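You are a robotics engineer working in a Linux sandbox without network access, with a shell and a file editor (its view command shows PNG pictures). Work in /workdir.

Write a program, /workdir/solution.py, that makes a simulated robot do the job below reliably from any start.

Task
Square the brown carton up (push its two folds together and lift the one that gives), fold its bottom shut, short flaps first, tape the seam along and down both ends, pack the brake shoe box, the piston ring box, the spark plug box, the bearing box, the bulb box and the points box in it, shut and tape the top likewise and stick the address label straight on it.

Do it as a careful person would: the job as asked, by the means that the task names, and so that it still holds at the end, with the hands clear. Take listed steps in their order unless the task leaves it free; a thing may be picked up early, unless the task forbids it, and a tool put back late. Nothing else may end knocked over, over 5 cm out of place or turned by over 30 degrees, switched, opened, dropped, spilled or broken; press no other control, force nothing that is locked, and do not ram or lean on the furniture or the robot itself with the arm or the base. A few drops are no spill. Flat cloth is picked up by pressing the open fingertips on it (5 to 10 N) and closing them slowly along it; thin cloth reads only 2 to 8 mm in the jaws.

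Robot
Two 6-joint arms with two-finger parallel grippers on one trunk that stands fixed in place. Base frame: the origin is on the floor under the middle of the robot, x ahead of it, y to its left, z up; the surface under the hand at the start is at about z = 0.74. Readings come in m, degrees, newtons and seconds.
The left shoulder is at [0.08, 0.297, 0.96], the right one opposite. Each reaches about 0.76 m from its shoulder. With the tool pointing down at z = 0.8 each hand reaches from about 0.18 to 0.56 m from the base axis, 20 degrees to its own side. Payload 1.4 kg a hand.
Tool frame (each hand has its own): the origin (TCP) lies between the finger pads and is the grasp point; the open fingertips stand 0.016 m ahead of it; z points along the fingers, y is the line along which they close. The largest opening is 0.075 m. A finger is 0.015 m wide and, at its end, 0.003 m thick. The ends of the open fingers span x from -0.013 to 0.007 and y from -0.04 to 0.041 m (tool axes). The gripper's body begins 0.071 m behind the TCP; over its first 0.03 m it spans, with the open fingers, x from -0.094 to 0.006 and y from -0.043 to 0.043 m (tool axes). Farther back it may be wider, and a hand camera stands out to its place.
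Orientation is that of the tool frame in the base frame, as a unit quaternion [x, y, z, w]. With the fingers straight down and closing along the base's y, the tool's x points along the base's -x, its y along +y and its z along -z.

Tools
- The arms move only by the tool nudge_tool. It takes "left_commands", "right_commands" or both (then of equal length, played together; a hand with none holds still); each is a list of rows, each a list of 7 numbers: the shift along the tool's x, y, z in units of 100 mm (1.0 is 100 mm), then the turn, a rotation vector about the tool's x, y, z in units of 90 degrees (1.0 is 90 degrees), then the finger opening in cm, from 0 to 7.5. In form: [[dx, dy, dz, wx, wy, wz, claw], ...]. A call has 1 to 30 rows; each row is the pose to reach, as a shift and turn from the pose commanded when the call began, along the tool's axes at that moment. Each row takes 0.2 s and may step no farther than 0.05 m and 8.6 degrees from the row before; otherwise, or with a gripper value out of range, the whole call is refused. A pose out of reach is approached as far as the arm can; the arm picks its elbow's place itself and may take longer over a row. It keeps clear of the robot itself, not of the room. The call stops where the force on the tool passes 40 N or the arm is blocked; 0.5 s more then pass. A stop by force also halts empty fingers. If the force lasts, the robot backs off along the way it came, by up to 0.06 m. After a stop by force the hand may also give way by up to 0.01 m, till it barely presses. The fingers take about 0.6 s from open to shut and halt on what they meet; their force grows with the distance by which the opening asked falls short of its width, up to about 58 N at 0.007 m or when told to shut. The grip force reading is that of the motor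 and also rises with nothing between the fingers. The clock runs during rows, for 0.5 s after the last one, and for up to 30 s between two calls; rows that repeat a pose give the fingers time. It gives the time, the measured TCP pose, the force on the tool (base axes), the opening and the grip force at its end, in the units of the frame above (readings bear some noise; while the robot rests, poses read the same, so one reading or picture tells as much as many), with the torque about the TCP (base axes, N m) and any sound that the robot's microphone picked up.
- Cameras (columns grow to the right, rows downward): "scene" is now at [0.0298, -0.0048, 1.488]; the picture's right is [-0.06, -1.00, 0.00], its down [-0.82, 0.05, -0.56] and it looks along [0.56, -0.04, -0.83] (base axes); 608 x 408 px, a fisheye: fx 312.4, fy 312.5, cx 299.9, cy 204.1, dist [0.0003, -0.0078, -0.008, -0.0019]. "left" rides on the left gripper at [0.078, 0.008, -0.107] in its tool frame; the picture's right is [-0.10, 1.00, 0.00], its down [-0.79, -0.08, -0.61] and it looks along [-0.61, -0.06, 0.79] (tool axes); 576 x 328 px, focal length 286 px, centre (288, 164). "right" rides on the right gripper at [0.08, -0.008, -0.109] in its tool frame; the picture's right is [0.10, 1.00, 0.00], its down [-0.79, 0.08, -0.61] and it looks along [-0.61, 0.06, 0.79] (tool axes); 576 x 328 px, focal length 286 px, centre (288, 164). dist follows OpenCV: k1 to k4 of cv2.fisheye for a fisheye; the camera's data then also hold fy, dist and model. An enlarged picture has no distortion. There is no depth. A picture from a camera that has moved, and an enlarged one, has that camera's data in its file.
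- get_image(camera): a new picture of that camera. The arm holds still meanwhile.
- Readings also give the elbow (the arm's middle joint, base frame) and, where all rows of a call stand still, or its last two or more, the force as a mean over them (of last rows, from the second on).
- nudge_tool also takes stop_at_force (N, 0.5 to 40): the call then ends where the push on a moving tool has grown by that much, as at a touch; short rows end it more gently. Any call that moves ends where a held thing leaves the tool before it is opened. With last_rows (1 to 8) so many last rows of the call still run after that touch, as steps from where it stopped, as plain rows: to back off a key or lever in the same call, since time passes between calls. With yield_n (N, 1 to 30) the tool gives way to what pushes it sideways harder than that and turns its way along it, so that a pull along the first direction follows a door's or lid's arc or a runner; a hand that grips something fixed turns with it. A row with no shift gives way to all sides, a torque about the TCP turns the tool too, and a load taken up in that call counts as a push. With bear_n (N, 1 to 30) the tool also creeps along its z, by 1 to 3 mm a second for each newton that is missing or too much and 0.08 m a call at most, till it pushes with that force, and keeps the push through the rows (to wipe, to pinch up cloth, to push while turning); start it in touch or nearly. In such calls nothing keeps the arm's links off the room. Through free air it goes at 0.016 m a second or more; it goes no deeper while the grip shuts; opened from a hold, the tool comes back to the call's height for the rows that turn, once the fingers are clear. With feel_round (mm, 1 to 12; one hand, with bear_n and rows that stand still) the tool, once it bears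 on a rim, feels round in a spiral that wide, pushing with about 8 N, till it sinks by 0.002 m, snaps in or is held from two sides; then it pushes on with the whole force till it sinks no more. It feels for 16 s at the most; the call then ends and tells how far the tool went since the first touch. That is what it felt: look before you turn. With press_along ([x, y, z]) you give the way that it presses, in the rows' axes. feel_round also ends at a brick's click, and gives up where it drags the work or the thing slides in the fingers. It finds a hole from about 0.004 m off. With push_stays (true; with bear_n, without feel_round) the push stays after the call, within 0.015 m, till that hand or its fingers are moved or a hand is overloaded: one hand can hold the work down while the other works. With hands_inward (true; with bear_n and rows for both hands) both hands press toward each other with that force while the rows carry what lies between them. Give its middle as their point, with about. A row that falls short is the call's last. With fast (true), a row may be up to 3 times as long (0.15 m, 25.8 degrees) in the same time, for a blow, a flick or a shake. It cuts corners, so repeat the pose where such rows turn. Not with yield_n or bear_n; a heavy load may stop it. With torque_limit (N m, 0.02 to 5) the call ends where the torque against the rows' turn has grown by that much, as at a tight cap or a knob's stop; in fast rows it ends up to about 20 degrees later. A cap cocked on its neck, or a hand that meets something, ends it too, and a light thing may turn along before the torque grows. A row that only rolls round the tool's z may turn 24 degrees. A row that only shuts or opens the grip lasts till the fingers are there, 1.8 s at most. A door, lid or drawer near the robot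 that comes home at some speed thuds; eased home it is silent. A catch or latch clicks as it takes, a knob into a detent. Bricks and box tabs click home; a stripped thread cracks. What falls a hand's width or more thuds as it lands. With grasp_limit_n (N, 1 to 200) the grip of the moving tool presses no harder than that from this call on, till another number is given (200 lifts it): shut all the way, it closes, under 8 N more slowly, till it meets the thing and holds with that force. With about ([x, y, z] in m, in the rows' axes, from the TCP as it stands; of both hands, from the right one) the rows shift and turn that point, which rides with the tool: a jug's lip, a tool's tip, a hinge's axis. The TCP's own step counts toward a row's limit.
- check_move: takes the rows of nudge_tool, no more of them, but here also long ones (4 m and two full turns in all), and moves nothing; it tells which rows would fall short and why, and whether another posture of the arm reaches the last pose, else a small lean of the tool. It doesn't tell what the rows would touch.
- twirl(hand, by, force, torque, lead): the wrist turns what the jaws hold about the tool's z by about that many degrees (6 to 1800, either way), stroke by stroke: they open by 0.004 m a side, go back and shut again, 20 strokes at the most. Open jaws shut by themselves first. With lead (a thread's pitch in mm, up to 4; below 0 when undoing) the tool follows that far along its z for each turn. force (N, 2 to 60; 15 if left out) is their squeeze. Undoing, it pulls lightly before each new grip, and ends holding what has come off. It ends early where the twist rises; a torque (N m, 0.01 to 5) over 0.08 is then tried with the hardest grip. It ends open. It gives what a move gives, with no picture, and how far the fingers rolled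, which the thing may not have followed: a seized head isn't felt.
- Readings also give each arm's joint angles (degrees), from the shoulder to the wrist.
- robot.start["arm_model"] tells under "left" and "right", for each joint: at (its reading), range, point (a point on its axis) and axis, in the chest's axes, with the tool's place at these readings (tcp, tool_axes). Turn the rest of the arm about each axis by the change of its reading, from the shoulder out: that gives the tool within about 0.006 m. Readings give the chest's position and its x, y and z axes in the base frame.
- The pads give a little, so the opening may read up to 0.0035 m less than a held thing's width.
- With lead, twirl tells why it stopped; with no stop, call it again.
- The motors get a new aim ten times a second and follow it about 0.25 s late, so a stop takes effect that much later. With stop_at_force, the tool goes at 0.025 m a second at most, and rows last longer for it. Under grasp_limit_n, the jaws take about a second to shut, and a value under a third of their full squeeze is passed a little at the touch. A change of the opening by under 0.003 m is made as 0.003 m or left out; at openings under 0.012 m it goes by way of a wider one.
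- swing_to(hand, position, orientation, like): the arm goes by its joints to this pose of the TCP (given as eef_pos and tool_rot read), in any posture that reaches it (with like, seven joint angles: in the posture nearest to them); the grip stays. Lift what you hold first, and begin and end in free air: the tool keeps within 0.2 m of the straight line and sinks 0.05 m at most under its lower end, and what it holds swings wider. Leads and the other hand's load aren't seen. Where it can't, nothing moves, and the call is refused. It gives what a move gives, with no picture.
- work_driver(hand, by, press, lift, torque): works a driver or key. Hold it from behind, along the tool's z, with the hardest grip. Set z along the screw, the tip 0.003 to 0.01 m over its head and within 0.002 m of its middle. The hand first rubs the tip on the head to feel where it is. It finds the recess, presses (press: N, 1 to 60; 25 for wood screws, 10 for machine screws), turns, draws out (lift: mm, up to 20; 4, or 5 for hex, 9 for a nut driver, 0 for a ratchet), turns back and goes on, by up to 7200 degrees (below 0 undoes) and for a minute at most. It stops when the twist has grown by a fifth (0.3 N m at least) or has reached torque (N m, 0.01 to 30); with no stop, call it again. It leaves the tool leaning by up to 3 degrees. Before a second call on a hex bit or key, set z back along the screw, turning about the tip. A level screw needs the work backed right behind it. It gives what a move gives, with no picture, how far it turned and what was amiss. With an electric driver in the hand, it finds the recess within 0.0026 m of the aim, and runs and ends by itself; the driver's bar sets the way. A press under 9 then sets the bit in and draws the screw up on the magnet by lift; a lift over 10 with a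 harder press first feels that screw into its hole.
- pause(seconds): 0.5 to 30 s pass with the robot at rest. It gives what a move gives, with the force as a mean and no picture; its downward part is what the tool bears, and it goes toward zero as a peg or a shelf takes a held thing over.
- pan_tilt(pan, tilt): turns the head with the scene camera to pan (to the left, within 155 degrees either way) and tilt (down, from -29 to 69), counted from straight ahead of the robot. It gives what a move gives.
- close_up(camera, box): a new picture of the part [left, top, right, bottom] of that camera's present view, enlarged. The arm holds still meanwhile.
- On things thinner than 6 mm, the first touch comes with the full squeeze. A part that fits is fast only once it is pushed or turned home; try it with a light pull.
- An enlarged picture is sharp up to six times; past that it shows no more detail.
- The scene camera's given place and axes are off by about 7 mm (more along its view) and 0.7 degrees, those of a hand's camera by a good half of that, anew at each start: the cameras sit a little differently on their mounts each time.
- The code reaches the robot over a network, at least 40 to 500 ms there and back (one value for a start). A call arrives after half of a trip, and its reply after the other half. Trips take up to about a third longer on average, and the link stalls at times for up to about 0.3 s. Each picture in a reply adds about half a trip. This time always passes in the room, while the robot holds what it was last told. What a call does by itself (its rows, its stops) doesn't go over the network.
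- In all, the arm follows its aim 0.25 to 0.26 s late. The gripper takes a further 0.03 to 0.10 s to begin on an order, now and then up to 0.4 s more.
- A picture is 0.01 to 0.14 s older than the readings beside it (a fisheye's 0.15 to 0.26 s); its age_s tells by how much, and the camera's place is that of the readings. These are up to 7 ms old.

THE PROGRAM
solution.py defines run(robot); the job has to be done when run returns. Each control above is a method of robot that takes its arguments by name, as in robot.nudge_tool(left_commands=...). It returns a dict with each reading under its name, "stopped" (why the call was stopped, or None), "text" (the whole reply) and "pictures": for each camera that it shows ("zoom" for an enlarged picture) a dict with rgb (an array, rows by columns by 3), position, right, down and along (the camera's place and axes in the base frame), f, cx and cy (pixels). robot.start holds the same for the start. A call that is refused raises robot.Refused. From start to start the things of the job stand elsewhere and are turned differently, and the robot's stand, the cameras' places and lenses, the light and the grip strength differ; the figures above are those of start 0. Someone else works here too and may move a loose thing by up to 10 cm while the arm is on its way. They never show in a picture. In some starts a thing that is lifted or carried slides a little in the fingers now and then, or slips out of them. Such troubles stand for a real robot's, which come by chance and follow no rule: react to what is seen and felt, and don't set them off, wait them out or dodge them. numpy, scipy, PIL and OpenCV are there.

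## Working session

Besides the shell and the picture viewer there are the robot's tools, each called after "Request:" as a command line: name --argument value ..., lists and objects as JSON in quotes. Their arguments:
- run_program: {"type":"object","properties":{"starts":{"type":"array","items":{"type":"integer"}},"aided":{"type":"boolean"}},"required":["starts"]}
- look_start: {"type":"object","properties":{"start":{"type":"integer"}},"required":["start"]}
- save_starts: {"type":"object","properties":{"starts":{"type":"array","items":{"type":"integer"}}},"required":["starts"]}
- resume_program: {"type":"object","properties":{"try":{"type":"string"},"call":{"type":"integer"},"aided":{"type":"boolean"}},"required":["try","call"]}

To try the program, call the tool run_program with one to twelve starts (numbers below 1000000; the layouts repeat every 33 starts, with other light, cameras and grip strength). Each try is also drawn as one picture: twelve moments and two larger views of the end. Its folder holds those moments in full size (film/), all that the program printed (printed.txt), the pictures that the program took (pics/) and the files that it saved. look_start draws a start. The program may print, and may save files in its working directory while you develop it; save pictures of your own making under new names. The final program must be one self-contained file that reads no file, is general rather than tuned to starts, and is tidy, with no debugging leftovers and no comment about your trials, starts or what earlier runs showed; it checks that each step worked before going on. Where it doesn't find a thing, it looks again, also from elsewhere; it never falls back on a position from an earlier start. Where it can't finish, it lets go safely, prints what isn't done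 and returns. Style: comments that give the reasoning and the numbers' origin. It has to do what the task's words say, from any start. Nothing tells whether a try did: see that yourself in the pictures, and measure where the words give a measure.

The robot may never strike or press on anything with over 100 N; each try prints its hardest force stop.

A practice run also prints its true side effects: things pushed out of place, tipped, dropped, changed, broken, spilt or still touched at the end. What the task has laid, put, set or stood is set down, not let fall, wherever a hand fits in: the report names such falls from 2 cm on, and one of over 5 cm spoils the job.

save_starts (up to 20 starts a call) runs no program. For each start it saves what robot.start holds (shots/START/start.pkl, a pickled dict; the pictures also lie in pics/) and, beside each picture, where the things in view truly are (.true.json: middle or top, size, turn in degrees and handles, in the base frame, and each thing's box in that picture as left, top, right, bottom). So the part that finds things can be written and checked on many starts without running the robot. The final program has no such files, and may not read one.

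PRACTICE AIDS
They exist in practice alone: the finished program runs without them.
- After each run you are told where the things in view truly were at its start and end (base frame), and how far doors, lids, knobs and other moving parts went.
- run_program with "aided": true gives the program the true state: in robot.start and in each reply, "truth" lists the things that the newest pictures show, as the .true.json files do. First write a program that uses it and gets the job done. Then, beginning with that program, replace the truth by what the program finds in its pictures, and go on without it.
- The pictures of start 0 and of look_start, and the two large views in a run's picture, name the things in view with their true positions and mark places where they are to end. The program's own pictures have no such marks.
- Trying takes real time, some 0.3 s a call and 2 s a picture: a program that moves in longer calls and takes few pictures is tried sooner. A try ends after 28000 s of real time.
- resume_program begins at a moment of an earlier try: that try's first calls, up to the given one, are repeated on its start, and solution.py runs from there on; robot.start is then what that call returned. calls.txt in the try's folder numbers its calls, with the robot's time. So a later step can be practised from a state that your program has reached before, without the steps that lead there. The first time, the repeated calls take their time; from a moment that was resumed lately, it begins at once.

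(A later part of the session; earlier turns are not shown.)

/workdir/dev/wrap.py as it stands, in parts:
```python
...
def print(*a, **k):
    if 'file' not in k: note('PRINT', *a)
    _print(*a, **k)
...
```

```bash
cd /workdir; mkdir -p v; python -c "
import cv2,glob,numpy as np
ims=[]
for d in sorted(glob.glob('runs/150_*')):
    im=cv2.imread(d+'/film.png')[730:920,200:500]
    im=cv2.resize(im,None,fx=1.75,fy=1.75,interpolation=cv2.INTER_CUBIC); cv2.putText(im,d[-3:],(3,18),0,.6,(255,255,255),2); ims.append(im)
ims+=[ims[0]*0]*(-len(ims)%3)
cv2.imwrite('v/m150.png',np.vstack([np.hstack(ims[k:k+3]) for k in range(0,len(ims),3)]))
"; sed -n 2637,2852p solution.py; sed -n 2965,3010p solution.py
```

```text
class Seam:
    """Taping one seam, from its far end (on the right) to its near one. Places are those of the
    roller's axle: along the seam from its middle, and above the hinges.

    The tape takes only under more than 3 N, and parts where it is not pressed on for 4 cm. Along
    the seam the arm gives by 17 mm a newton, so a roller that was pressed round a corner would
    shoot ahead. It is therefore pressed on up to each corner, lifted round it and pressed on again.
    """

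    RADIUS = Gun.ROLLER_RADIUS

    def __init__(self, bench):
        self.rig, self.arm, self.carton = bench.rig, bench.right, bench.carton
        self.along = self.above = None  # as last read
        self.start = self.top = None  # as read with the roller on the far wall, and on the top
        self.laid = None  # where the tape was last heard to take on the top
        self.on_wall, self.on_top = 5.5, 8  # N; downwards, more is lost to friction in the joints

    def goal(self, along, above, lean=0):
        """The gun stands on its roller, with the handle leaning forwards."""
        axes = self.carton.axes @ rot(X, -lean) @ np.column_stack([-Z, -Y, -X])
        return self.arm.holding(Gun(self.carton.at(0, along, above) - axes @ Gun.ROLLER, axes))

    def roll(self, along, above, lean=0, forward=0, down=0, step=0.006, hold=0):
        arm, (across, ahead, _) = self.arm, self.carton.axes.T
        free = [across] + [ahead] * (not forward) + [Z] * (not down)
        arm.trim = sum(direction * (direction @ arm.trim) for direction in free)
        goal = replace(self.goal(along, above, lean), push=forward * ahead - down * Z)
        self.rig.move({arm: goal}, step=step, turn=3, hold=hold)
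        _, self.along, self.above = (arm.contact() - self.carton.at(0, 0, 0)) @ self.carton.axes
        if not down or self.above > above - 0.01:  # or else it has dropped over the edge
            arm.correct(free, gain=0.5)

    def hover(self, along, above, lean=0):
        for _ in range(4):
            self.roll(along, above, lean, step=0.012, hold=1)
            if max(abs(self.along - along), abs(self.above - above)) < 0.004:
                break

    def listen(self, may_snap=False):
        """Tape that sticks is heard to rip off the roll, and to snap if it parts."""
        heard, self.rig.heard = self.rig.heard, []
        if "rip" not in heard or "snap" in heard and not may_snap:
            self.break_off()

    def break_off(self):
        """Give this strip up, and cut it while the left hand still holds the carton."""
        arm = self.arm
        away = self.carton.axes @ ((-0.06, -0.025, 0.11) if self.along < 0 else (-0.02, 0, 0.13))
        arm.trim = np.zeros(3)
        self.rig.move({arm: [Goal(arm.tip + by, arm.aim.axes) for by in (0, away)]}, step=0.012)
        raise Trouble("the tape has not been laid in one piece")

    def feel(self):
        """The roller's place is in doubt by over 1 cm. So it runs up the far wall, too lightly
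        for the tape to take, until the wall gives out."""
        self.roll(-LONG - 0.045, -0.03, step=0.015, hold=1)
        self.start = -LONG - self.RADIUS
        for _ in range(2):
            self.roll(self.start, -0.028, forward=1.6, step=0.0025, hold=2)
            self.start = self.along
        for above in np.arange(-0.018, 0.045, 0.004):
            self.roll(self.start, above, forward=1.6)
            if self.above < -0.008:
                self.start = self.along
            elif (over := min(self.along - self.start, self.RADIUS)) > 0.004:
                corner = self.above - np.sqrt(over * (2 * self.RADIUS - over))
                self.top = corner + 0.003 + self.RADIUS  # the long flaps lie on the wall's edge
                return
        raise Trouble("the roller does not find the carton's edge")

    def press_harder(self):
        self.on_wall, self.on_top = min(self.on_wall + 1.5, 8.5), min(self.on_top + 2, 14)

    def up_far_wall(self):
        """Each end is 0.045 long: just short of the end that comes up from the other seam. The
        tape is heard every 2 cm; where it falls silent, the roller goes back and presses harder."""
        level = self.top - self.RADIUS
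        for _ in range(3):
            self.roll(self.start - 0.01, self.above)
            self.hover(self.start - 0.008, level - 0.042)
            self.roll(self.start, level - 0.042, forward=self.on_wall, hold=2)
            self.rig.heard = []
            for depth in (0.034, 0.026, 0.019, 0.013, 0.011):
                if self.above < level - 0.015:
                    self.roll(self.start, level - depth, forward=self.on_wall)
            if "rip" in self.rig.heard:
                break
            self.press_harder()
        self.listen(may_snap=True)

    def along_top(self, along, lean, lighter=0.0):
        count = self.rig.heard.count("rip")
        for _ in range(3):
            self.roll(along, self.top, lean, down=self.on_top - lighter)
            if self.above > self.top - 0.004:
                self.top = self.above
            if self.rig.heard.count("rip") > count:
                self.laid = self.along
            if self.along < self.laid + 0.029 or self.above < self.top - 0.008:
                return
            self.press_harder()
            self.roll(self.laid, self.top, lean, down=self.on_top)
        self.break_off()

    def to_middle(self):
        self.roll(self.start - 0.003, self.above)
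        self.hover(self.start - 0.003, self.top + 0.01)
        self.hover(self.start + 0.022, self.top + 0.008)
        self.roll(self.start + 0.023, self.top, down=self.on_top, hold=1)
        self.laid, self.top = self.along, self.above
        for along in np.linspace(self.start + 0.04, 0, 5):
            self.along_top(along, np.interp(along, (-0.1, 0), (0, 5)))
        self.listen()

    def over_near_edge(self):
        """The handle leans ever farther forwards, so that the roller can reach down the near wall;
        at 54 degrees the side plate would lift it off the top. For the edge it feels its way."""
        last = self.start + 2 * LONG - 0.015
        for along in np.linspace(0.015, last, 5):
            self.along_top(along, 5 + 38 * along / last)
        for along in np.arange(last + 0.005, last + 0.07, 0.005):
            if self.above > self.top - 0.01:
                self.along_top(along, 43, lighter=2.5)
        self.listen()

    def down_near_wall(self):
        level = self.top - self.RADIUS
        self.hover(self.along + 0.003, level - 0.014, 46)
        self.roll(self.along, level - 0.014, 48, forward=-self.on_wall, hold=1)
        end = self.along
        self.roll(end, level - 0.03, 54, forward=-self.on_wall, step=0.004)
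        if "snap" in self.rig.heard:
            self.break_off()
        for depth in (0.039, 0.044, 0.046):
            if self.above > level - 0.042:
                self.roll(end, level - depth, 54, forward=-self.on_wall, step=0.004)
        for away in np.arange(0.004, 0.13, 0.02):  # drawn away by 0.1, the tape is cut
            self.roll(end + away, level - 0.048 + 0.3 * away, 54 - 300 * away)
        if not {"rip", "snap"} <= set(self.rig.heard):
            self.break_off()


def lay_tape(bench):
    """Run the tape up the far end wall, along the seam and down the near one, and cut it."""
    rig, left, right = bench.rig, bench.left, bench.right
    carton = bench.see_carton()
    seam = Seam(bench)

    def straddle(along, above, jaws, force=0):
        return Goal(carton.at(0, along, 0.003 + above), carton.axes @ tilted(-90, 42, 0), jaws,
                    -force * Z)

    def steady(out, above, force=0):
        return Goal(carton.at(0.052 + out, 0.03, 0.003 + above), tilted(-85, 49, -118), 0,
                    -force * Z)

    bench.go({right: seam.goal(-LONG - 0.05, 0.035)})
    bench.check_hold(right)
    gripped = right.load
    held = bench.eyes.seek("the tape gun", bench.eyes.held_gun, right, gripped.thing)
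    right.load = replace(gripped, thing=held, contact=held.at(Gun.ROLLER))
    swivel = abs(turn_between(gripped.thing.axes, held.axes) @ Y)
    if swivel > 18:  # at the seam's near end, the hand would come up against the left arm
        raise Trouble("the tape gun has swivelled in the fingers")
    # The open left hand straddles the seam and presses both long flaps shut.
    bench.approach({left: straddle(0.06, 0.08, WIDE)})
    rig.move({left: [straddle(0.06, 0.05, WIDE), straddle(0.06, 0, WIDE, 10)]}, step=0.008, hold=2)
    rig.move({left: straddle(0.06, 0, 0.035, 14)}, hold=5)
    bench.carton = replace(carton, flaps=np.full(4, 90.0))
    seam.feel()
    seam.up_far_wall()
    seam.to_middle()
    # The tape now holds the flaps; the left hand moves aside and holds the carton instead.
    rig.move({left: [straddle(0.06, 0, 0.035), straddle(0.11, 0.04, 0.035)]}, step=0.012)
    rig.move({left: straddle(0.11, 0.04, 0).moved(0.08 * carton.axes[:, 0])})
    bench.go({left: steady(0.02, 0.04)})
    rig.move({left: [steady(0, 0), steady(0, 0, 17)]}, step=0.008)
    seam.over_near_edge()
    seam.down_near_wall()
    bench.carton.taped = True
    rig.move({left: [steady(0, 0.005), steady(0.06, 0.05)]}, step=0.012)
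    seam.roll(LONG + 0.1, 0.06, 10, step=0.02)
    if swivel < 7:  # so much may be the wrist's error
        right.load = gripped
    bench.rest(left)


def tape(bench):
    gun = bench.see(GUN)
    spot = taping_spot(bench)  # the farther off, the more the far end is turned into reach
    slide(bench, replace(bench.carton, centre=spot, yaw=np.interp(spot[0], (0.41, 0.45), (63, 59))))
    if (not bench.gun_home or parking_room(bench, gun, bench.fixtures) < 0
            or gun_ease(bench, gun, True, bench.things(gun))[0] < 0.3):
        move_gun(bench, parking_place(bench))
    if not bench.carton.taped:  # or else the gun was lost only on its way back
        take_gun(bench, True, TAPING_TILT)
        lay_tape(bench)
        bench.put_down(bench.right, bench.right.load.source)
        bench.rest()
    if not bench.eyes.seam_taped(bench.see_carton(replace(bench.carton, taped=False))):
        raise Trouble("the tape does not cover the seam")
    bench.carton = replace(bench.carton, flaps=np.full(4, 90.0), taped=True)


def return_gun(bench):
    if shifted(bench.gun_home, bench.see(GUN), 0.025, 12, 360):
        move_gun(bench, bench.gun_home)


# ------------------------------------------------------------------------------------------ label

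LABEL_INSET = 0.04  # from the label's middle to the fingertips, on its free end
LABEL_BEARING = 32  # over the carton, the right hand can hold its fingers nearly level this way


    label = eyes.seek("the label", eyes.label, carton.centre, carton.top + CARD)
    middle = (label.centre - carton.centre) @ carton.axes[:, 1]
    bench.approach({left: on_label(carton, middle, 0.05)})
    for along in middle + vec(0, 0.04, -0.04):  # spot by spot; wiping would drag the label along
        stages = ((0.02, 0), (0.003, 0), (0.003, 6))
        rig.move({left: [on_label(carton, along, *stage) for stage in stages]}, step=0.01, hold=2)
        rig.move({left: [on_label(carton, along, *stage) for stage in stages[1::-1]]}, step=0.01)
    rig.move({left: left.aim.moved(0.04 * Z)})
    bench.rest()
    label = eyes.seek("the label", eyes.label, carton.centre, carton.top + CARD)
    if abs(wrap(yaw_of(label) - carton.yaw, 90)) > 8:
        print("The label is not straight.")


# -------------------------------------------------------------------------------------------- job

STEPS = (
    ("looking over the table", get_ready),
    ("making room", make_room),
    ("squaring the carton", square),
    ("standing it on its top", stand_on_top),
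    ("folding the short bottom flaps", fold_short_flaps),
    ("folding the long bottom flaps", fold_long_flaps),
    ("taping the bottom", tape),
    ("laying the carton down", lay_down),
    ("standing it upright", stand_upright),
    ("packing the boxes", pack),
    ("folding the short top flaps", fold_short_flaps),
    ("folding the long top flaps", fold_long_flaps),
    ("taping the top", tape),
    ("sticking on the label", stick_label),
    ("putting the tape gun back", return_gun),
)


def run(robot):
    bench = Bench(robot)
    for number, (_, step) in enumerate(STEPS):
        try:
            bench.attempt(step)
        except Trouble as trouble:
            print(f"Stopped: {trouble}. Not done:", ", ".join(what for what, _ in STEPS[number:]))
            with suppress(Trouble, robot.Refused):
                bench.back_off()
            return
    print("Done.")
```

View /workdir/v/m150.png

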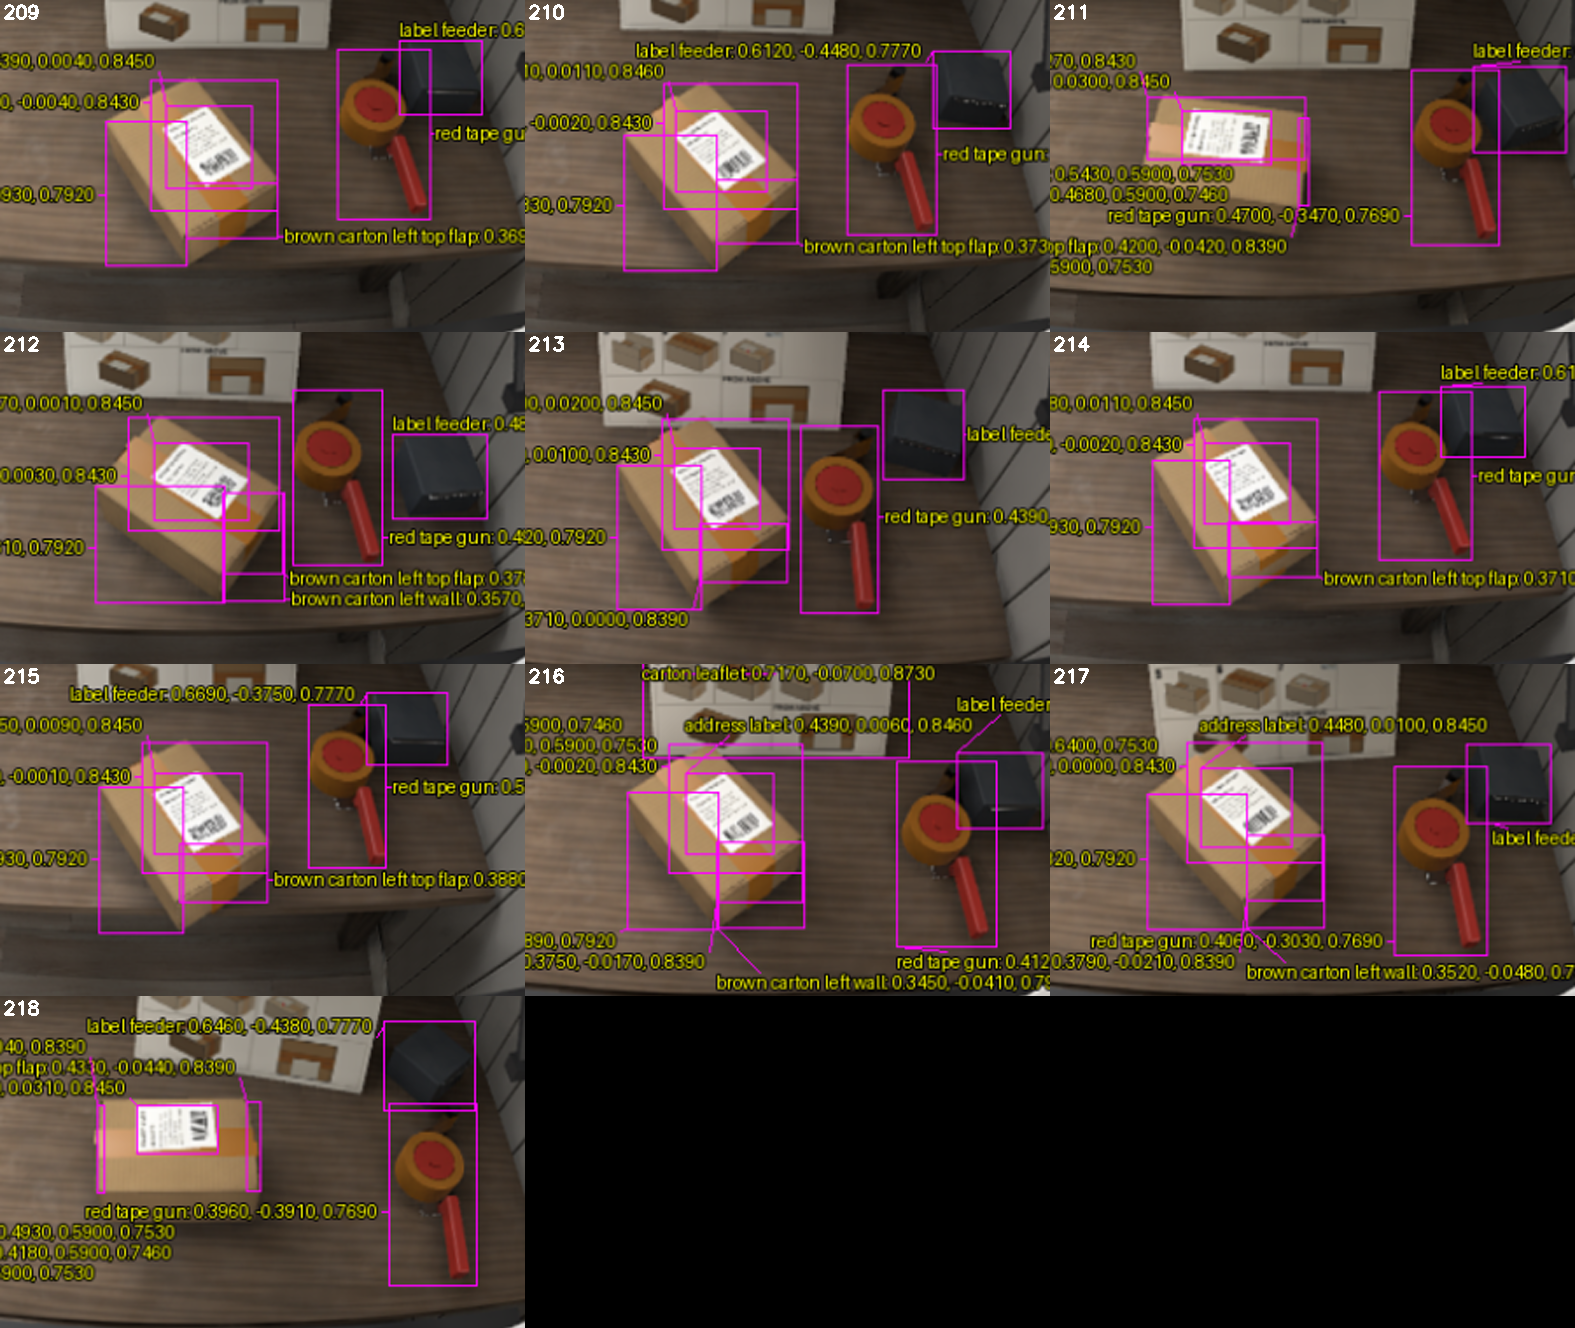

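```bash
cd /workdir; head -c 1500 runs/150_start212/calls.txt; echo; wc runs/150_start212/calls.txt; sed -n 500,510p runs/150_start212/calls.txt | cut -c1-300; cat dev/mk.py; ls src dev | head -100
```

```text
1 4.1 s nudge_tool
2 5.5 s pan_tilt
3 5.7 s get_image
4 6.2 s close_up
5 6.7 s close_up
6 7.3 s close_up
7 7.7 s close_up
8 8.2 s close_up
9 8.6 s close_up
10 9.2 s close_up
11 10.5 s close_up
12 11.1 s close_up
13 12.0 s close_up
14 12.6 s close_up
15 13.4 s close_up
16 13.9 s close_up
17 14.3 s close_up
18 19.4 s nudge_tool
19 20.9 s nudge_tool
20 23.7 s nudge_tool
21 24.0 s get_image
22 25.7 s nudge_tool
23 30.5 s nudge_tool
24 32.1 s nudge_tool
25 34.9 s nudge_tool
26 35.1 s close_up
27 35.8 s get_image
28 37.7 s nudge_tool
29 41.8 s nudge_tool
30 43.4 s nudge_tool
31 46.3 s nudge_tool
32 46.5 s get_image
33 48.3 s nudge_tool
34 51.3 s nudge_tool
35 51.6 s close_up
36 55.1 s nudge_tool
37 55.4 s close_up
38 58.9 s nudge_tool
39 59.2 s close_up
40 64.2 s nudge_tool
41 64.5 s close_up
42 68.2 s nudge_tool
43 68.5 s close_up
44 73.7 s nudge_tool
45 77.9 s nudge_tool
46 79.5 s nudge_tool
47 82.4 s nudge_tool
48 82.8 s get_image
49 84.5 s nudge_tool
50 89.2 s nudge_tool
51 90.8 s nudge_tool
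52 93.6 s nudge_tool
53 93.8 s get_image
54 95.6 s nudge_tool
55 100.0 s nudge_tool
56 100.3 s close_up
57 104.2 s nudge_tool
58 104.5 s close_up
59 108.9 s nudge_tool
60 109.2 s close_up
61 114.5 s nudge_tool
62 114.8 s close_up
63 118.5 s nudge_tool
64 118.8 s close_up
65 123.1 s nudge_tool
66 123.7 s close_up
67 124.2 s close_up
68 124.8 s close_up
69 125.2 s close_up
70 125.7 s close_up
71 126.1 s close_up
72 126.6 s close_up
73 127.8 s close_up
74 128.4 s close_up
75 129.3 s close_up
7
 1250  5000 28929 runs/150_start212/calls.txt
500 932.8 s nudge_tool
501 934.0 s nudge_tool
502 935.2 s nudge_tool
503 936.8 s nudge_tool
504 938.0 s nudge_tool
505 939.2 s nudge_tool
506 940.8 s nudge_tool
507 942.4 s nudge_tool
508 943.9 s nudge_tool
509 945.6 s nudge_tool
510 947.1 s nudge_tool
"""mk.py [last|+n] [run:first ...]: build solution.py with the wrapper; 'final' builds it plain"""
import os,sys,glob,pickle,zlib,base64
src=''.join(open(f).read() for f in sorted(glob.glob('/workdir/src/[a-w]_*.py'))); a=sys.argv[1:]
if a[:1]!=['final']:
    last=a[0] if a else '99'; sts={}
    for x in a[1:]:
        run,first=x.split(':'); first,_,at=first.partition('@'); first=int(first); d=sorted(glob.glob(f'/workdir/runs/{run}*'))[0]
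        ck=pickle.load(open(f'{d}/ck{first:02d}.pkl','rb'))
        t=[float(l.split()[1]) for l in open(d+'/log.txt') if f'===== {first} ' in l][0]
        if at:
            f=open(d+'/eyes.pkl','rb')
            while (r:=pickle.load(f))['n']<int(at): pass
            ck=(r['n'],r['state']); t=[float(l.split()[1]) for l in open(d+'/log.txt') if l.split()[:1]==[str(r['n'])]][0]
        sts[t]=(first,first+int(last) if last[0]=='+' else int(last),base64.b64encode(zlib.compress(pickle.dumps(ck))).decode()); print(os.path.basename(d),'resume at call',ck[0])
    if os.environ.get('X'): src+=open(os.environ['X']).read()
    src+=f'\nTRACE={os.environ.get("TRACE","").split()}\nFIRST,LAST,TRIES,STATES=0,{int(last)},{os.environ.get("TR",0)},{sts!r}\n'+open('/workdir/dev/wrap.py').read()
open('/workdir/solution.py','w').write(src); compile(src,'s','exec')
dev:
base.py
bl.py
boxes.py
crop.py
dry.py
e1.py
e2.py
e3.py
e4.py
e5.py
e6.py
e7.py
e_.py
ed.py
ends.py
f1.py
f2.py
final_147.py
final_150.py
g1.py
g2.py
g3.py
g4.py
g5.py
g6.py
g7.py
geo.py
gun0.py
h1.py
h2.py
h3.py
hb.pkl
hb.py
hb2.py
hg.py
hg2.pkl
hg2.py
hg3.py
hg4.py
hv.py
hv2.py
hv3.py
k1.py
k2.py
k3.py
k4.py
k5.py
k6.py
kin.py
l
lab.py
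last.py
last_.py
lay.py
lg.sh
lib0.py
lib1.py
look.py
m
mk.py
mk.sh
mont.py
ov.py
plan.py
q.py
redo.py
rep.py
s2.py
s3.py
s_.py
src147
src150
stands.json
t1.py
t10.py
t11.py
t12.py
t13.py
t14.py
t15.py
t16.py
t17.py
t18.py
t19.py
t2.py
t20.py
t21.py
t22.py
t23.py
t24.py
t25.py
t26.py
t27.py
t28.py
t29.py
t3.py
t4.py
t5.py
t6.py
```

```bash
cd /workdir; python -c "
import cv2,glob,numpy as np
im=cv2.imread('runs/150_start212/film.png')
a=cv2.resize(im[765:895,240:390],None,fx=5,fy=5,interpolation=cv2.INTER_CUBIC)
b=cv2.resize(im[468:533,118:193],None,fx=10,fy=10,interpolation=cv2.INTER_CUBIC)
cv2.imwrite('v/c212.png',np.hstack([a,b]))
"; sed -n 1195,1232p solution.py; grep -n "def seam_taped" -A22 solution.py; grep -n "def attempt" -A32 solution.py
```

```text
        weights = np.where(view.hidden, 0, 2.0 * colour - 1)

        def posed(p):
            return Gun(vec(p[0], p[1], Gun.HEIGHT) - rot(Z, p[2]) @ Gun.ROLL, rot(Z, p[2]))

        yaw = max(range(-180, 180, 5),
                  key=lambda a: (weights * view.draw(posed((*roll[:2], a)).parts())).sum())
        p, score = view.fit(weights, lambda p: posed(p).parts(), (*roll[:2], yaw),
                            (0.005, 0.005, 3))
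        area = view.draw(posed(p).parts())
        return posed(p) if score > max(0.8 * area[~view.hidden].sum(), 0.25 * area.sum()) else None

    def held_gun(self, arm, held):
        """The gun in the hand, in tool axes. It may have swivelled between the pads, and the
        wrist's error shifts it along the seam; its height is known best, and is left as it is.
        What counts is the roller, so only the tape that runs to it is fitted."""
        def posed(p):
            axes = held.axes @ rot(Y, p[1])
            return Gun(held.at(Gun.GRIP + p[0] * Y) - axes @ Gun.GRIP, axes)

        def band(p):
            return [arm.tip + posed(p).band() @ arm.axes.T]

        view = self.view(arm.contact(), 0.24)
        orange = view.mask("orange")
        amid = cv2.morphologyEx(orange.astype(np.uint8), cv2.MORPH_CLOSE,
                                view.brush(arm.contact(), 0.03)) > 0
        gloss = amid & view.mask("card", "wood")  # where it mirrors a lamp, the tape looks paler
        weights = np.select([orange, gloss], [1, 0.7], -1)
        p = max(grid([0], range(-24, 25, 3)).T, key=lambda p: (weights * view.draw(band(p))).sum())
        for radius in (0.07, 0.045):
            near = view.cover(np.r_[arm.tip + arm.axes @ posed(p).at(Gun.ROLLER), 0][None], radius)
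            p, score = view.fit(weights * near, band, p, (0.005, 2), 2e-3)
        if score <= 0.6 * view.draw(band(p))[near].sum():
            return None
        # 9 mm of the shift are sag. The rest is mostly a roll of the wrist, 0.19 from the roller.
        axes = posed(p).axes @ rot(Z, 0.7 * np.degrees((p[0] + 0.009) / 0.19))
        return Gun(posed(p).at(Gun.ROLLER) - axes @ Gun.ROLLER, axes)
1085:    def seam_taped(self, carton):
1086-        """Whether the seam is redder than the card beside it, all along. Even where it shines, the
1087-        tape has 0.05 more in log(R/G); only where the red is cut off is there no telling."""
1088-        view = self.view(carton.at(0, 0, 0), 0.4)
1089-        line = carton.at(0, 0, CARD) + np.linspace(-0.09, 0.09, 10)[:, None] * carton.axes[:, 1]
1090-
1091-        def strip(image, across=(0.002, 0.007, 0.012)):
1092-            return np.median([view.sample(image, line[None] + side * x * carton.axes[:, 0])
1093-                              for side, x in product((-1, 1), across)], 0)
1094-
1095-        redder = strip(view.chroma[..., 0]) - strip(view.chroma[..., 0], (0.045, 0.05, 0.055))
1096-        return ((redder > 0.025) | (strip(view.glare) > 0)).all()
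1097-
1098-    def fit_box(self, view, name, guess, in_sight=0.15, ways=(X, Y)):
1099-        """A box fitted by turning a guess and shifting it these ways, and how well it stands out
1100-        from the table around it; that counts only if such a share of it is in sight."""
1101-        def posed(p):
1102-            return Block(guess.centre + p[:-1] @ ways, guess.axes @ rot(Z, p[-1]), guess.half)
1103-
1104-        colour = BOXES[name][0]
1105-        foreign = view.mask("wood", "card", *(c for c in BRIGHT_COLOURS if c != colour))
1106-        if colour in ("orange", "yellow"):  # glare on their tops gives them the carton's colour
1107-            foreign &= ~(view.mask("card") & (view.light > view.table_light() + 0.1))
1509:    def attempt(self, action, *args, tries=5):
1510-        """Do action(bench, *args); after trouble, back off and begin it anew."""
1511-        troubled = False
1512-        for left in reversed(range(tries)):
1513-            try:
1514-                if troubled:
1515-                    self.back_off()
1516-                return action(self, *args)
1517-            except (Trouble, self.rig.robot.Refused) as trouble:
1518-                if not left:
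1519-                    raise Trouble(trouble) from trouble
1520-                print(f"{trouble}; trying again")
1521-                troubled = True
1522-
1523-
1524-def survey(bench):
1525-    """Find everything. Where to look first follows from the table's near edge and its right end."""
1526-    eyes = bench.eyes
1527-    eyes.seek("the carton", eyes.balance)
1528-    eyes.seek("the instruction card", eyes.room)
1529-    corner = vec(eyes.edge, eyes.wall, 0)
1530-    bench.see_carton(bench.carton or Tube(corner + vec(0.15, 0.58, 0), 0, 0))
1531-    bench.label = eyes.seek("the label", eyes.label, corner + vec(0.33, 0.1, 0), LABEL_HEIGHT, 0.5)
1532-    bench.feeder = feeder_of(bench.label)
1533-    bench.items = eyes.boxes(BOXES, [bench.carton])
1534-    bench.items[GUN] = eyes.seek("the tape gun", eyes.gun, corner + vec(0.22, 0.22, Gun.HEIGHT))
1535-    for name in BOXES.keys() - bench.items.keys():
1536-        bench.see(name)
1537-    bench.fixtures = [wall_at(eyes.wall), eyes.card, *eyes.clutter(bench.loose())]
1538-    # Both arms work best at x = 0.41 straight ahead; the carton has to stay on the table as it
1539-    # is turned there, and clear of the gun.
1540-    bench.spot = vec(max(0.41, eyes.edge + 0.105), max(0.03, beside_gun(bench) + 0.16), 0)
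1541-
```

View /workdir/v/c212.png

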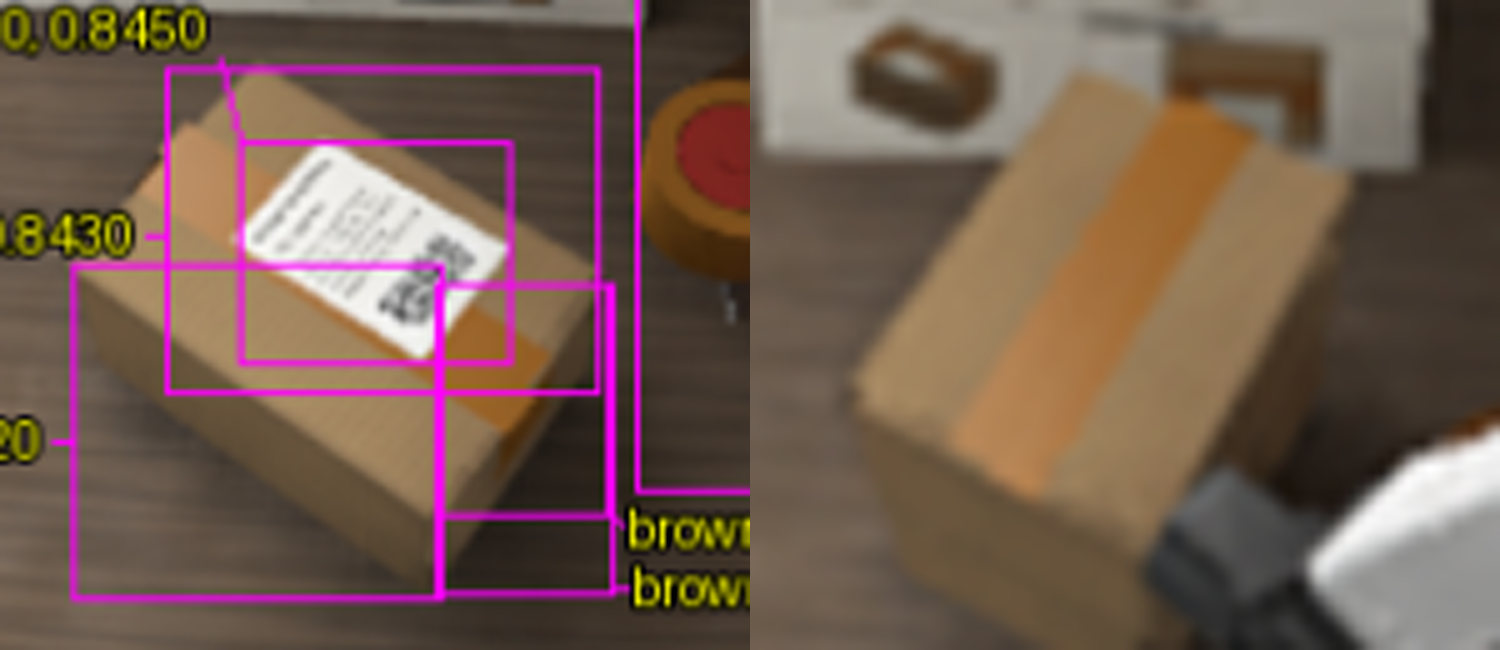

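```bash
cd /workdir; python - <<'E'
import itertools
L=[l.split() for l in open('runs/150_start212/calls.txt')]
for k,g in itertools.groupby(L,key=lambda l:l[3]):
    g=list(g)
    if len(g)>=25: print(k,len(g),g[0][0],g[0][1],'->',g[-1][0],g[-1][1])
print()
L=[l.split() for l in open('runs/150_start214/calls.txt')]
for k,g in itertools.groupby(L,key=lambda l:l[3]):
    g=list(g)
    if len(g)>=25: print(k,len(g),g[0][0],g[0][1],'->',g[-1][0],g[-1][1])
E
cat dev/wrap.py
```

```text
nudge_tool 51 396 736.1 -> 446 831.0
nudge_tool 54 477 898.7 -> 530 994.3
nudge_tool 54 571 1084.2 -> 624 1181.0
nudge_tool 73 668 1283.9 -> 740 1412.9
nudge_tool 75 1081 2070.2 -> 1155 2200.4

nudge_tool 78 348 572.3 -> 425 692.0
nudge_tool 78 780 1293.0 -> 857 1413.0


# ================================================================ development wrapper
import pickle, base64, zlib, time, traceback
np.set_printoptions(precision=3, suppress=True, linewidth=220)
class D: trace = False; n = 0; t = 0; truth = {}; fresh = {}; log = open('log.txt', 'w', buffering=1); views = []; rec = open('eyes.pkl', 'wb'); bench = None; last = None
def note(*a): print('%3d %6.1f' % (D.n, D.t), *a, file=D.log)
def freeze(o):
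    if isinstance(o, Arm) and freeze.deep: return ('@arm', o.name)
    if type(o).__name__ in ('Goal', 'Load', 'Block', 'Tube', 'Carton', 'Gun'): return ('@', type(o).__name__, freeze(vars(o)))
    if isinstance(o, dict): return {k: freeze(v) for k, v in o.items()}
    if isinstance(o, (list, tuple)): return [freeze(v) for v in o]
    return o
freeze.deep = True
def thaw(o):
    if isinstance(o, tuple) and o[0] == '@': return globals()[o[1]](**thaw(o[2]))
    if isinstance(o, dict): return {k: thaw(v) for k, v in o.items()}
    if isinstance(o, list): return [thaw(v) for v in o]
    return o
def parts_of(b): return {'bench': b, 'eyes': b.eyes, 'left': b.left, 'right': b.right}
def snapshot(b): return {k: freeze({n: v for n, v in vars(o).items() if n not in ('rig', 'eyes', 'left', 'right', 'arms', 'head')}) for k, o in parts_of(b).items()}
class Proxy:
    def __init__(s, r): s.r = r; s.start = r.start; s.Refused = r.Refused
    def __getattr__(s, name):
        def call(**k):
            rep = getattr(s.r, name)(**k)
            if name == 'check_move': return rep
            D.n += 1; D.t = rep.get('t', D.t); D.last = rep
            D.fresh = {t['name']: t for t in rep.get('truth') or []}; D.truth.update(D.fresh)
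            x = [l for l in rep['text'].split('\n') if l.startswith(('heard', 'stopped')) or 'reach' in l]
            if rep['stopped'] or x: note('   !', rep['stopped'] or '', *[l[:150] for l in x])
            return rep
        return call
def true_carton():
    T = D.truth; t = T.get('brown carton')
    if not t: return ''
    o = 'T%s y%d t%d' % (np.array(t['centre']), wrap(t['yaw'] + 90 - 45, 180) + 45, t['tilt'])
    if t['tilt'] > 80:
        y = t['yaw'] + 90; c = vec(*t['centre']) + heading(y) * SHORT; o = 'T%s y%d t%d' % (c, wrap(y - 45, 180) + 45, t['tilt'])
    return o + ' ' + ' '.join(''.join(w[0] for w in n.split()[2:]) + '=%.0f' % v['now'] for n, v in sorted(T.items()) if n.startswith('brown carton') and 'now' in v and abs(v['now']) > 3 and (n.endswith('flap') or 'right' in n))
def true_roller(rig):
    T = D.truth; g = D.fresh.get('red tape gun')
    if not (g and rig.right.load and rig.right.load.name == GUN): return ''
    if 'brown carton' not in T: return ''
    a = vec(*T['brown carton']['centre']); u = heading(T['brown carton']['yaw'])
    if 'brown carton back wall' in D.fresh and 'brown carton' in D.fresh: D.across = vec(*T['brown carton back wall']['centre']) - a
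    b = a + getattr(D, 'across', 0)
    if u[0] > 0: u = -u
    mid = (a + b) / 2 + Z * WALL / 2; c = vec(*g['centre']); v = vec(*g['handles'][0]) - c
    lean = np.degrees(np.arctan2(v @ u, v[2]) - np.arctan2(0.016, 0.094))
    along = (c - mid) @ u + 0.05 * cos(lean) - 0.1415 * sin(lean); up = (c - mid)[2] - 0.05 * sin(lean) - 0.1415 * cos(lean)
    if not hasattr(D, 'mid0') or D.mid0 is None: D.mid0 = mid
    return 'ROLLER %.0f,%.0f/%.0f m%.0f' % (along * 1e3, up * 1e3, lean, (mid - D.mid0) @ u * 1e3)
def overlay(v, parts, name):
    im = cv2.resize(v.picture['rgb'], v.shape[::-1], interpolation=cv2.INTER_AREA)[..., ::-1].copy()
    im[v.hidden] = im[v.hidden] // 2 + np.uint8([60, 0, 0])
    for p in parts: cv2.drawContours(im, cv2.findContours(v.draw([p]), 0, 1)[0], -1, (0, 255, 0))
    cv2.imwrite('o%03d_%s.jpg' % (D.n, name), im)
def watch(cls, name, after):
    f = getattr(cls, name)
    def g(s, *a, **k):
        D.views = []; r = f(s, *a, **k)
        try:
            after(s, r, *a)
            pickle.dump(dict(n=D.n, name=name, args=freeze(a), result=freeze(r) if name != 'fingertip' else None, views=[v[:2] for v in D.views], state=snapshot(D.bench), truth=dict(D.truth)), D.rec); D.rec.flush()
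        except Exception: note(traceback.format_exc())
        return r
    setattr(cls, name, g)
_view = Eyes.view
def view(s, *a, **k):
    v = _view(s, *a, **k); D.views.append((int(v.picture['rgb'].sum()), np.packbits(v.hidden), v)); return v
Eyes.view = view
def a_carton(s, r, g, *a):
    note('carton', r and '%s %s' % (type(r).__name__, r.numbers().round(3)), true_carton()); overlay(D.views[-1][2], (r or g[0]).parts(), 'carton')
def err(r, n, turn=0, period=180):
    t = D.truth.get(n)
    if not r or not t: return r and (r.centre, round(yaw_of(r)))
    c = r.origin if isinstance(r, Gun) else r.centre
    return '%s y%.0f err %s %.0f%s' % (c, yaw_of(r), ((c - t['centre']) * 1e3).round(), wrap(yaw_of(r) - t['yaw'] - turn, period), ' tilt %d' % t['tilt'] if t['tilt'] else '')
def a_box(s, r, n, g, c): note(n, err(r, n, 0, 90)); (r or overlay(D.views[-1][2], g.parts(), 'box'))
def a_gun(s, r, *a): note('gun', err(r, 'red tape gun', 0, 360)); overlay(D.views[-1][2], r.parts() if r else [], 'gun')
def a_label(s, r, *a): note('label', err(r, 'address label', 90)); overlay(D.views[-1][2], r.parts() if r else [], 'label')
def world(arm, g): return Gun(arm.tip + arm.axes @ g.origin, arm.axes @ g.axes)
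def a_held(s, r, arm, h):
    t = D.fresh.get('red tape gun'); w = world(arm, r or h)
    c = D.bench.carton; e = ''
    if t:
        o = vec(*t['centre']); v = (vec(*t['handles'][0]) - o) @ c.axes; lean = np.degrees(np.arctan2(v[1], v[2]) - np.arctan2(0.016, 0.094))
        true = o + c.axes @ vec(-v[0] * 1.5, 0.05 * cos(lean) - 0.1415 * sin(lean), -0.05 * sin(lean) - 0.1415 * cos(lean))
        e = '%s %.0f %.0f' % (((w.at(Gun.ROLLER) - true) @ c.axes * 1e3).round(), lean, np.degrees(v[0] / 0.095))
    note('held gun', bool(r), ((w.at(Gun.ROLLER) - world(arm, h).at(Gun.ROLLER)) @ c.axes * 1e3).round(), e)
    overlay(D.views[-1][2], [w.band()], 'held')
watch(Eyes, 'carton', a_carton); watch(Eyes, 'box', a_box); watch(Eyes, 'gun', a_gun); watch(Eyes, 'label', a_label); watch(Eyes, 'held_gun', a_held)
watch(Eyes, 'fingertip', lambda s, r, arm: note('tip', arm.name, arm.tip, r and ((r[1] - r[0].project(arm.tip)) / r[0].scale(arm.tip) * 1e3).round(1)))
_hv = Eyes.hand_view
def hv(s, arm):
    v = _hv(s, arm); D.views.append((int(v.picture['rgb'].sum()), np.packbits(v.hidden), v)); return v
Eyes.hand_view = hv
_fb = Eyes.fit_box
def fb(s, *a, **k):
    r = _fb(s, *a, **k); D.fits = getattr(D, 'fits', [])[-4:] + [r]; return r
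Eyes.fit_box = fb
def a_off(s, r, arm, n, box):
    q, b = max(D.fits, key=lambda f: f[0] - 2 * norm(f[1].centre - box.centre)); d = b.centre - box.centre
    note('OFFSET', arm.name[0], n[:3], (d * 1e3).round()[:2], 'y%.0f q%.2f' % (wrap(yaw_of(b) - yaw_of(box)), q), arm.joints.round()); overlay(D.views[-1][2], b.parts(), 'hand')
watch(Eyes, 'box_offset', a_off)
watch(Eyes, 'calibrate_hand', lambda s, r, arm: note('HAND', arm.name, (s.hands[arm.name][0][:2] * 1e3).round(1), s.hands[arm.name][1]))
_move = Rig.move
def move(s, paths, *a, **k):
    first = next(iter(paths.values()))
    if D.trace and isinstance(first, list):
        for i in range(len(first)): move(s, {arm: p[i] for arm, p in paths.items()}, *a, **{**k, 'hold': k.get('hold', 0) * (i == len(first) - 1)})
        return
    try: _move(s, paths, *a, **k)
    finally:
        note('    ', *['%s %s e%s r%.0f%s o%.1f' % (arm.name[0], arm.contact(), ((arm.contact() - arm.contact(arm.aim)) * 1e3).round().astype(int), norm(turn_between(arm.axes, arm.aim.axes)), ' F%.0f' % norm(arm.aim.push) if arm.aim.push.any() else '', arm.opening * 1e3) for arm in paths], '| ' + true_carton() if 'brown carton' in D.fresh else '')
        if D.trace:
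            f = D.last; s.read(s.robot.get_image(camera='scene')); note('          ', true_roller(s), true_carton(), 'f', *[f.get(a.name + '_wrist_force') for a in paths], *['%s=%s' % (n[13:15], v['centre']) for n, v in sorted(D.fresh.items()) if n.endswith(('left wall', 'right wall'))])
Rig.move = move
_print = print
def print(*a, **k):
    if 'file' not in k: note('PRINT', *a)
    _print(*a, **k)
def traced(name):
    f = globals()[name]
    def g(*a, **k):
        D.mid0 = None; note('>', name, *[x for x in a[1:] if isinstance(x, (str, bool))]); D.trace, was = name in TRACE, D.trace
        try: return f(*a, **k)
        finally: D.trace = was
    globals()[name] = g
for _n in 'calibrate shift_box carry_box turn_box take_box pack_box drag_flat fold_short_flaps lift_fold lay_label slide_stroke start_fold tumble tip_up break_long_flaps press_long_flaps take_gun move_gun lay_tape take_label'.split(): traced(_n)
if TRIES:
    _att=Bench.attempt
    Bench.attempt=lambda s,a,*x,**k:_att(s,a,*x,tries=TRIES)
def staged(k, what, step):
    def g(b):
        if k < FIRST: return
        pickle.dump((D.n, snapshot(b)), open('ck%02d.pkl' % k, 'ab'))
        if k >= LAST: raise SystemExit
        note('=====', k, what, 'real %.0f' % (time.time() - T0))
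        if k == 1: note('mount', b.eyes.mount * [1e3, 1e3, 1e3, 1, 1, 1], [(a.offsets, a.shift * 1e3) for a in b.arms], b.eyes.edge, b.eyes.wall, b.spot, [(f.centre[:2], f.half[:2]) for f in b.fixtures[1:]])
        return globals().get(step.__name__, step)(b)
    return what, g
T0 = time.time(); STEPS = tuple(staged(k, *s) for k, s in enumerate(STEPS))
_init = Bench.__init__
def init(s, robot):
    _init(s, robot); D.bench = s
    if STATES:
        global FIRST, LAST
        FIRST, LAST, STATE = STATES[min(STATES, key=lambda t: abs(t - robot.start['t']))]; D.t = robot.start['t']
        D.n, st = pickle.loads(zlib.decompress(base64.b64decode(STATE)))
        for k, o in parts_of(s).items(): vars(o).update(thaw(st[k]))
        s.eyes.pan = None; s.eyes.turn(0)
Bench.__init__ = init
_run = run
def run(robot):
    try: _run(Proxy(robot))
    except SystemExit: pass
    finally:
        with suppress(Exception):
            for n, t in sorted(D.truth.items()): note('TRUE', n, *[t.get(k) for k in ('centre', 'yaw', 'tilt', 'now') if k in t])
        note('END real %.0f' % (time.time() - T0)); _print('calls', D.n, 't', D.t, 'real %.0f' % (time.time() - T0))
watch(Eyes, 'held_label', lambda s, r, arm: note('ASKEW', r))
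```

```bash
cd /workdir/dev; cat > x_stop.py <<'E'

_lay = lay_tape
def lay_tape(bench):
    try: _lay(bench)
    except Trouble as t: print('TROUBLE', t)
    raise SystemExit
E
X=x_stop.py TRACE=lay_tape python mk.py 7
```

```text
(no output)
```

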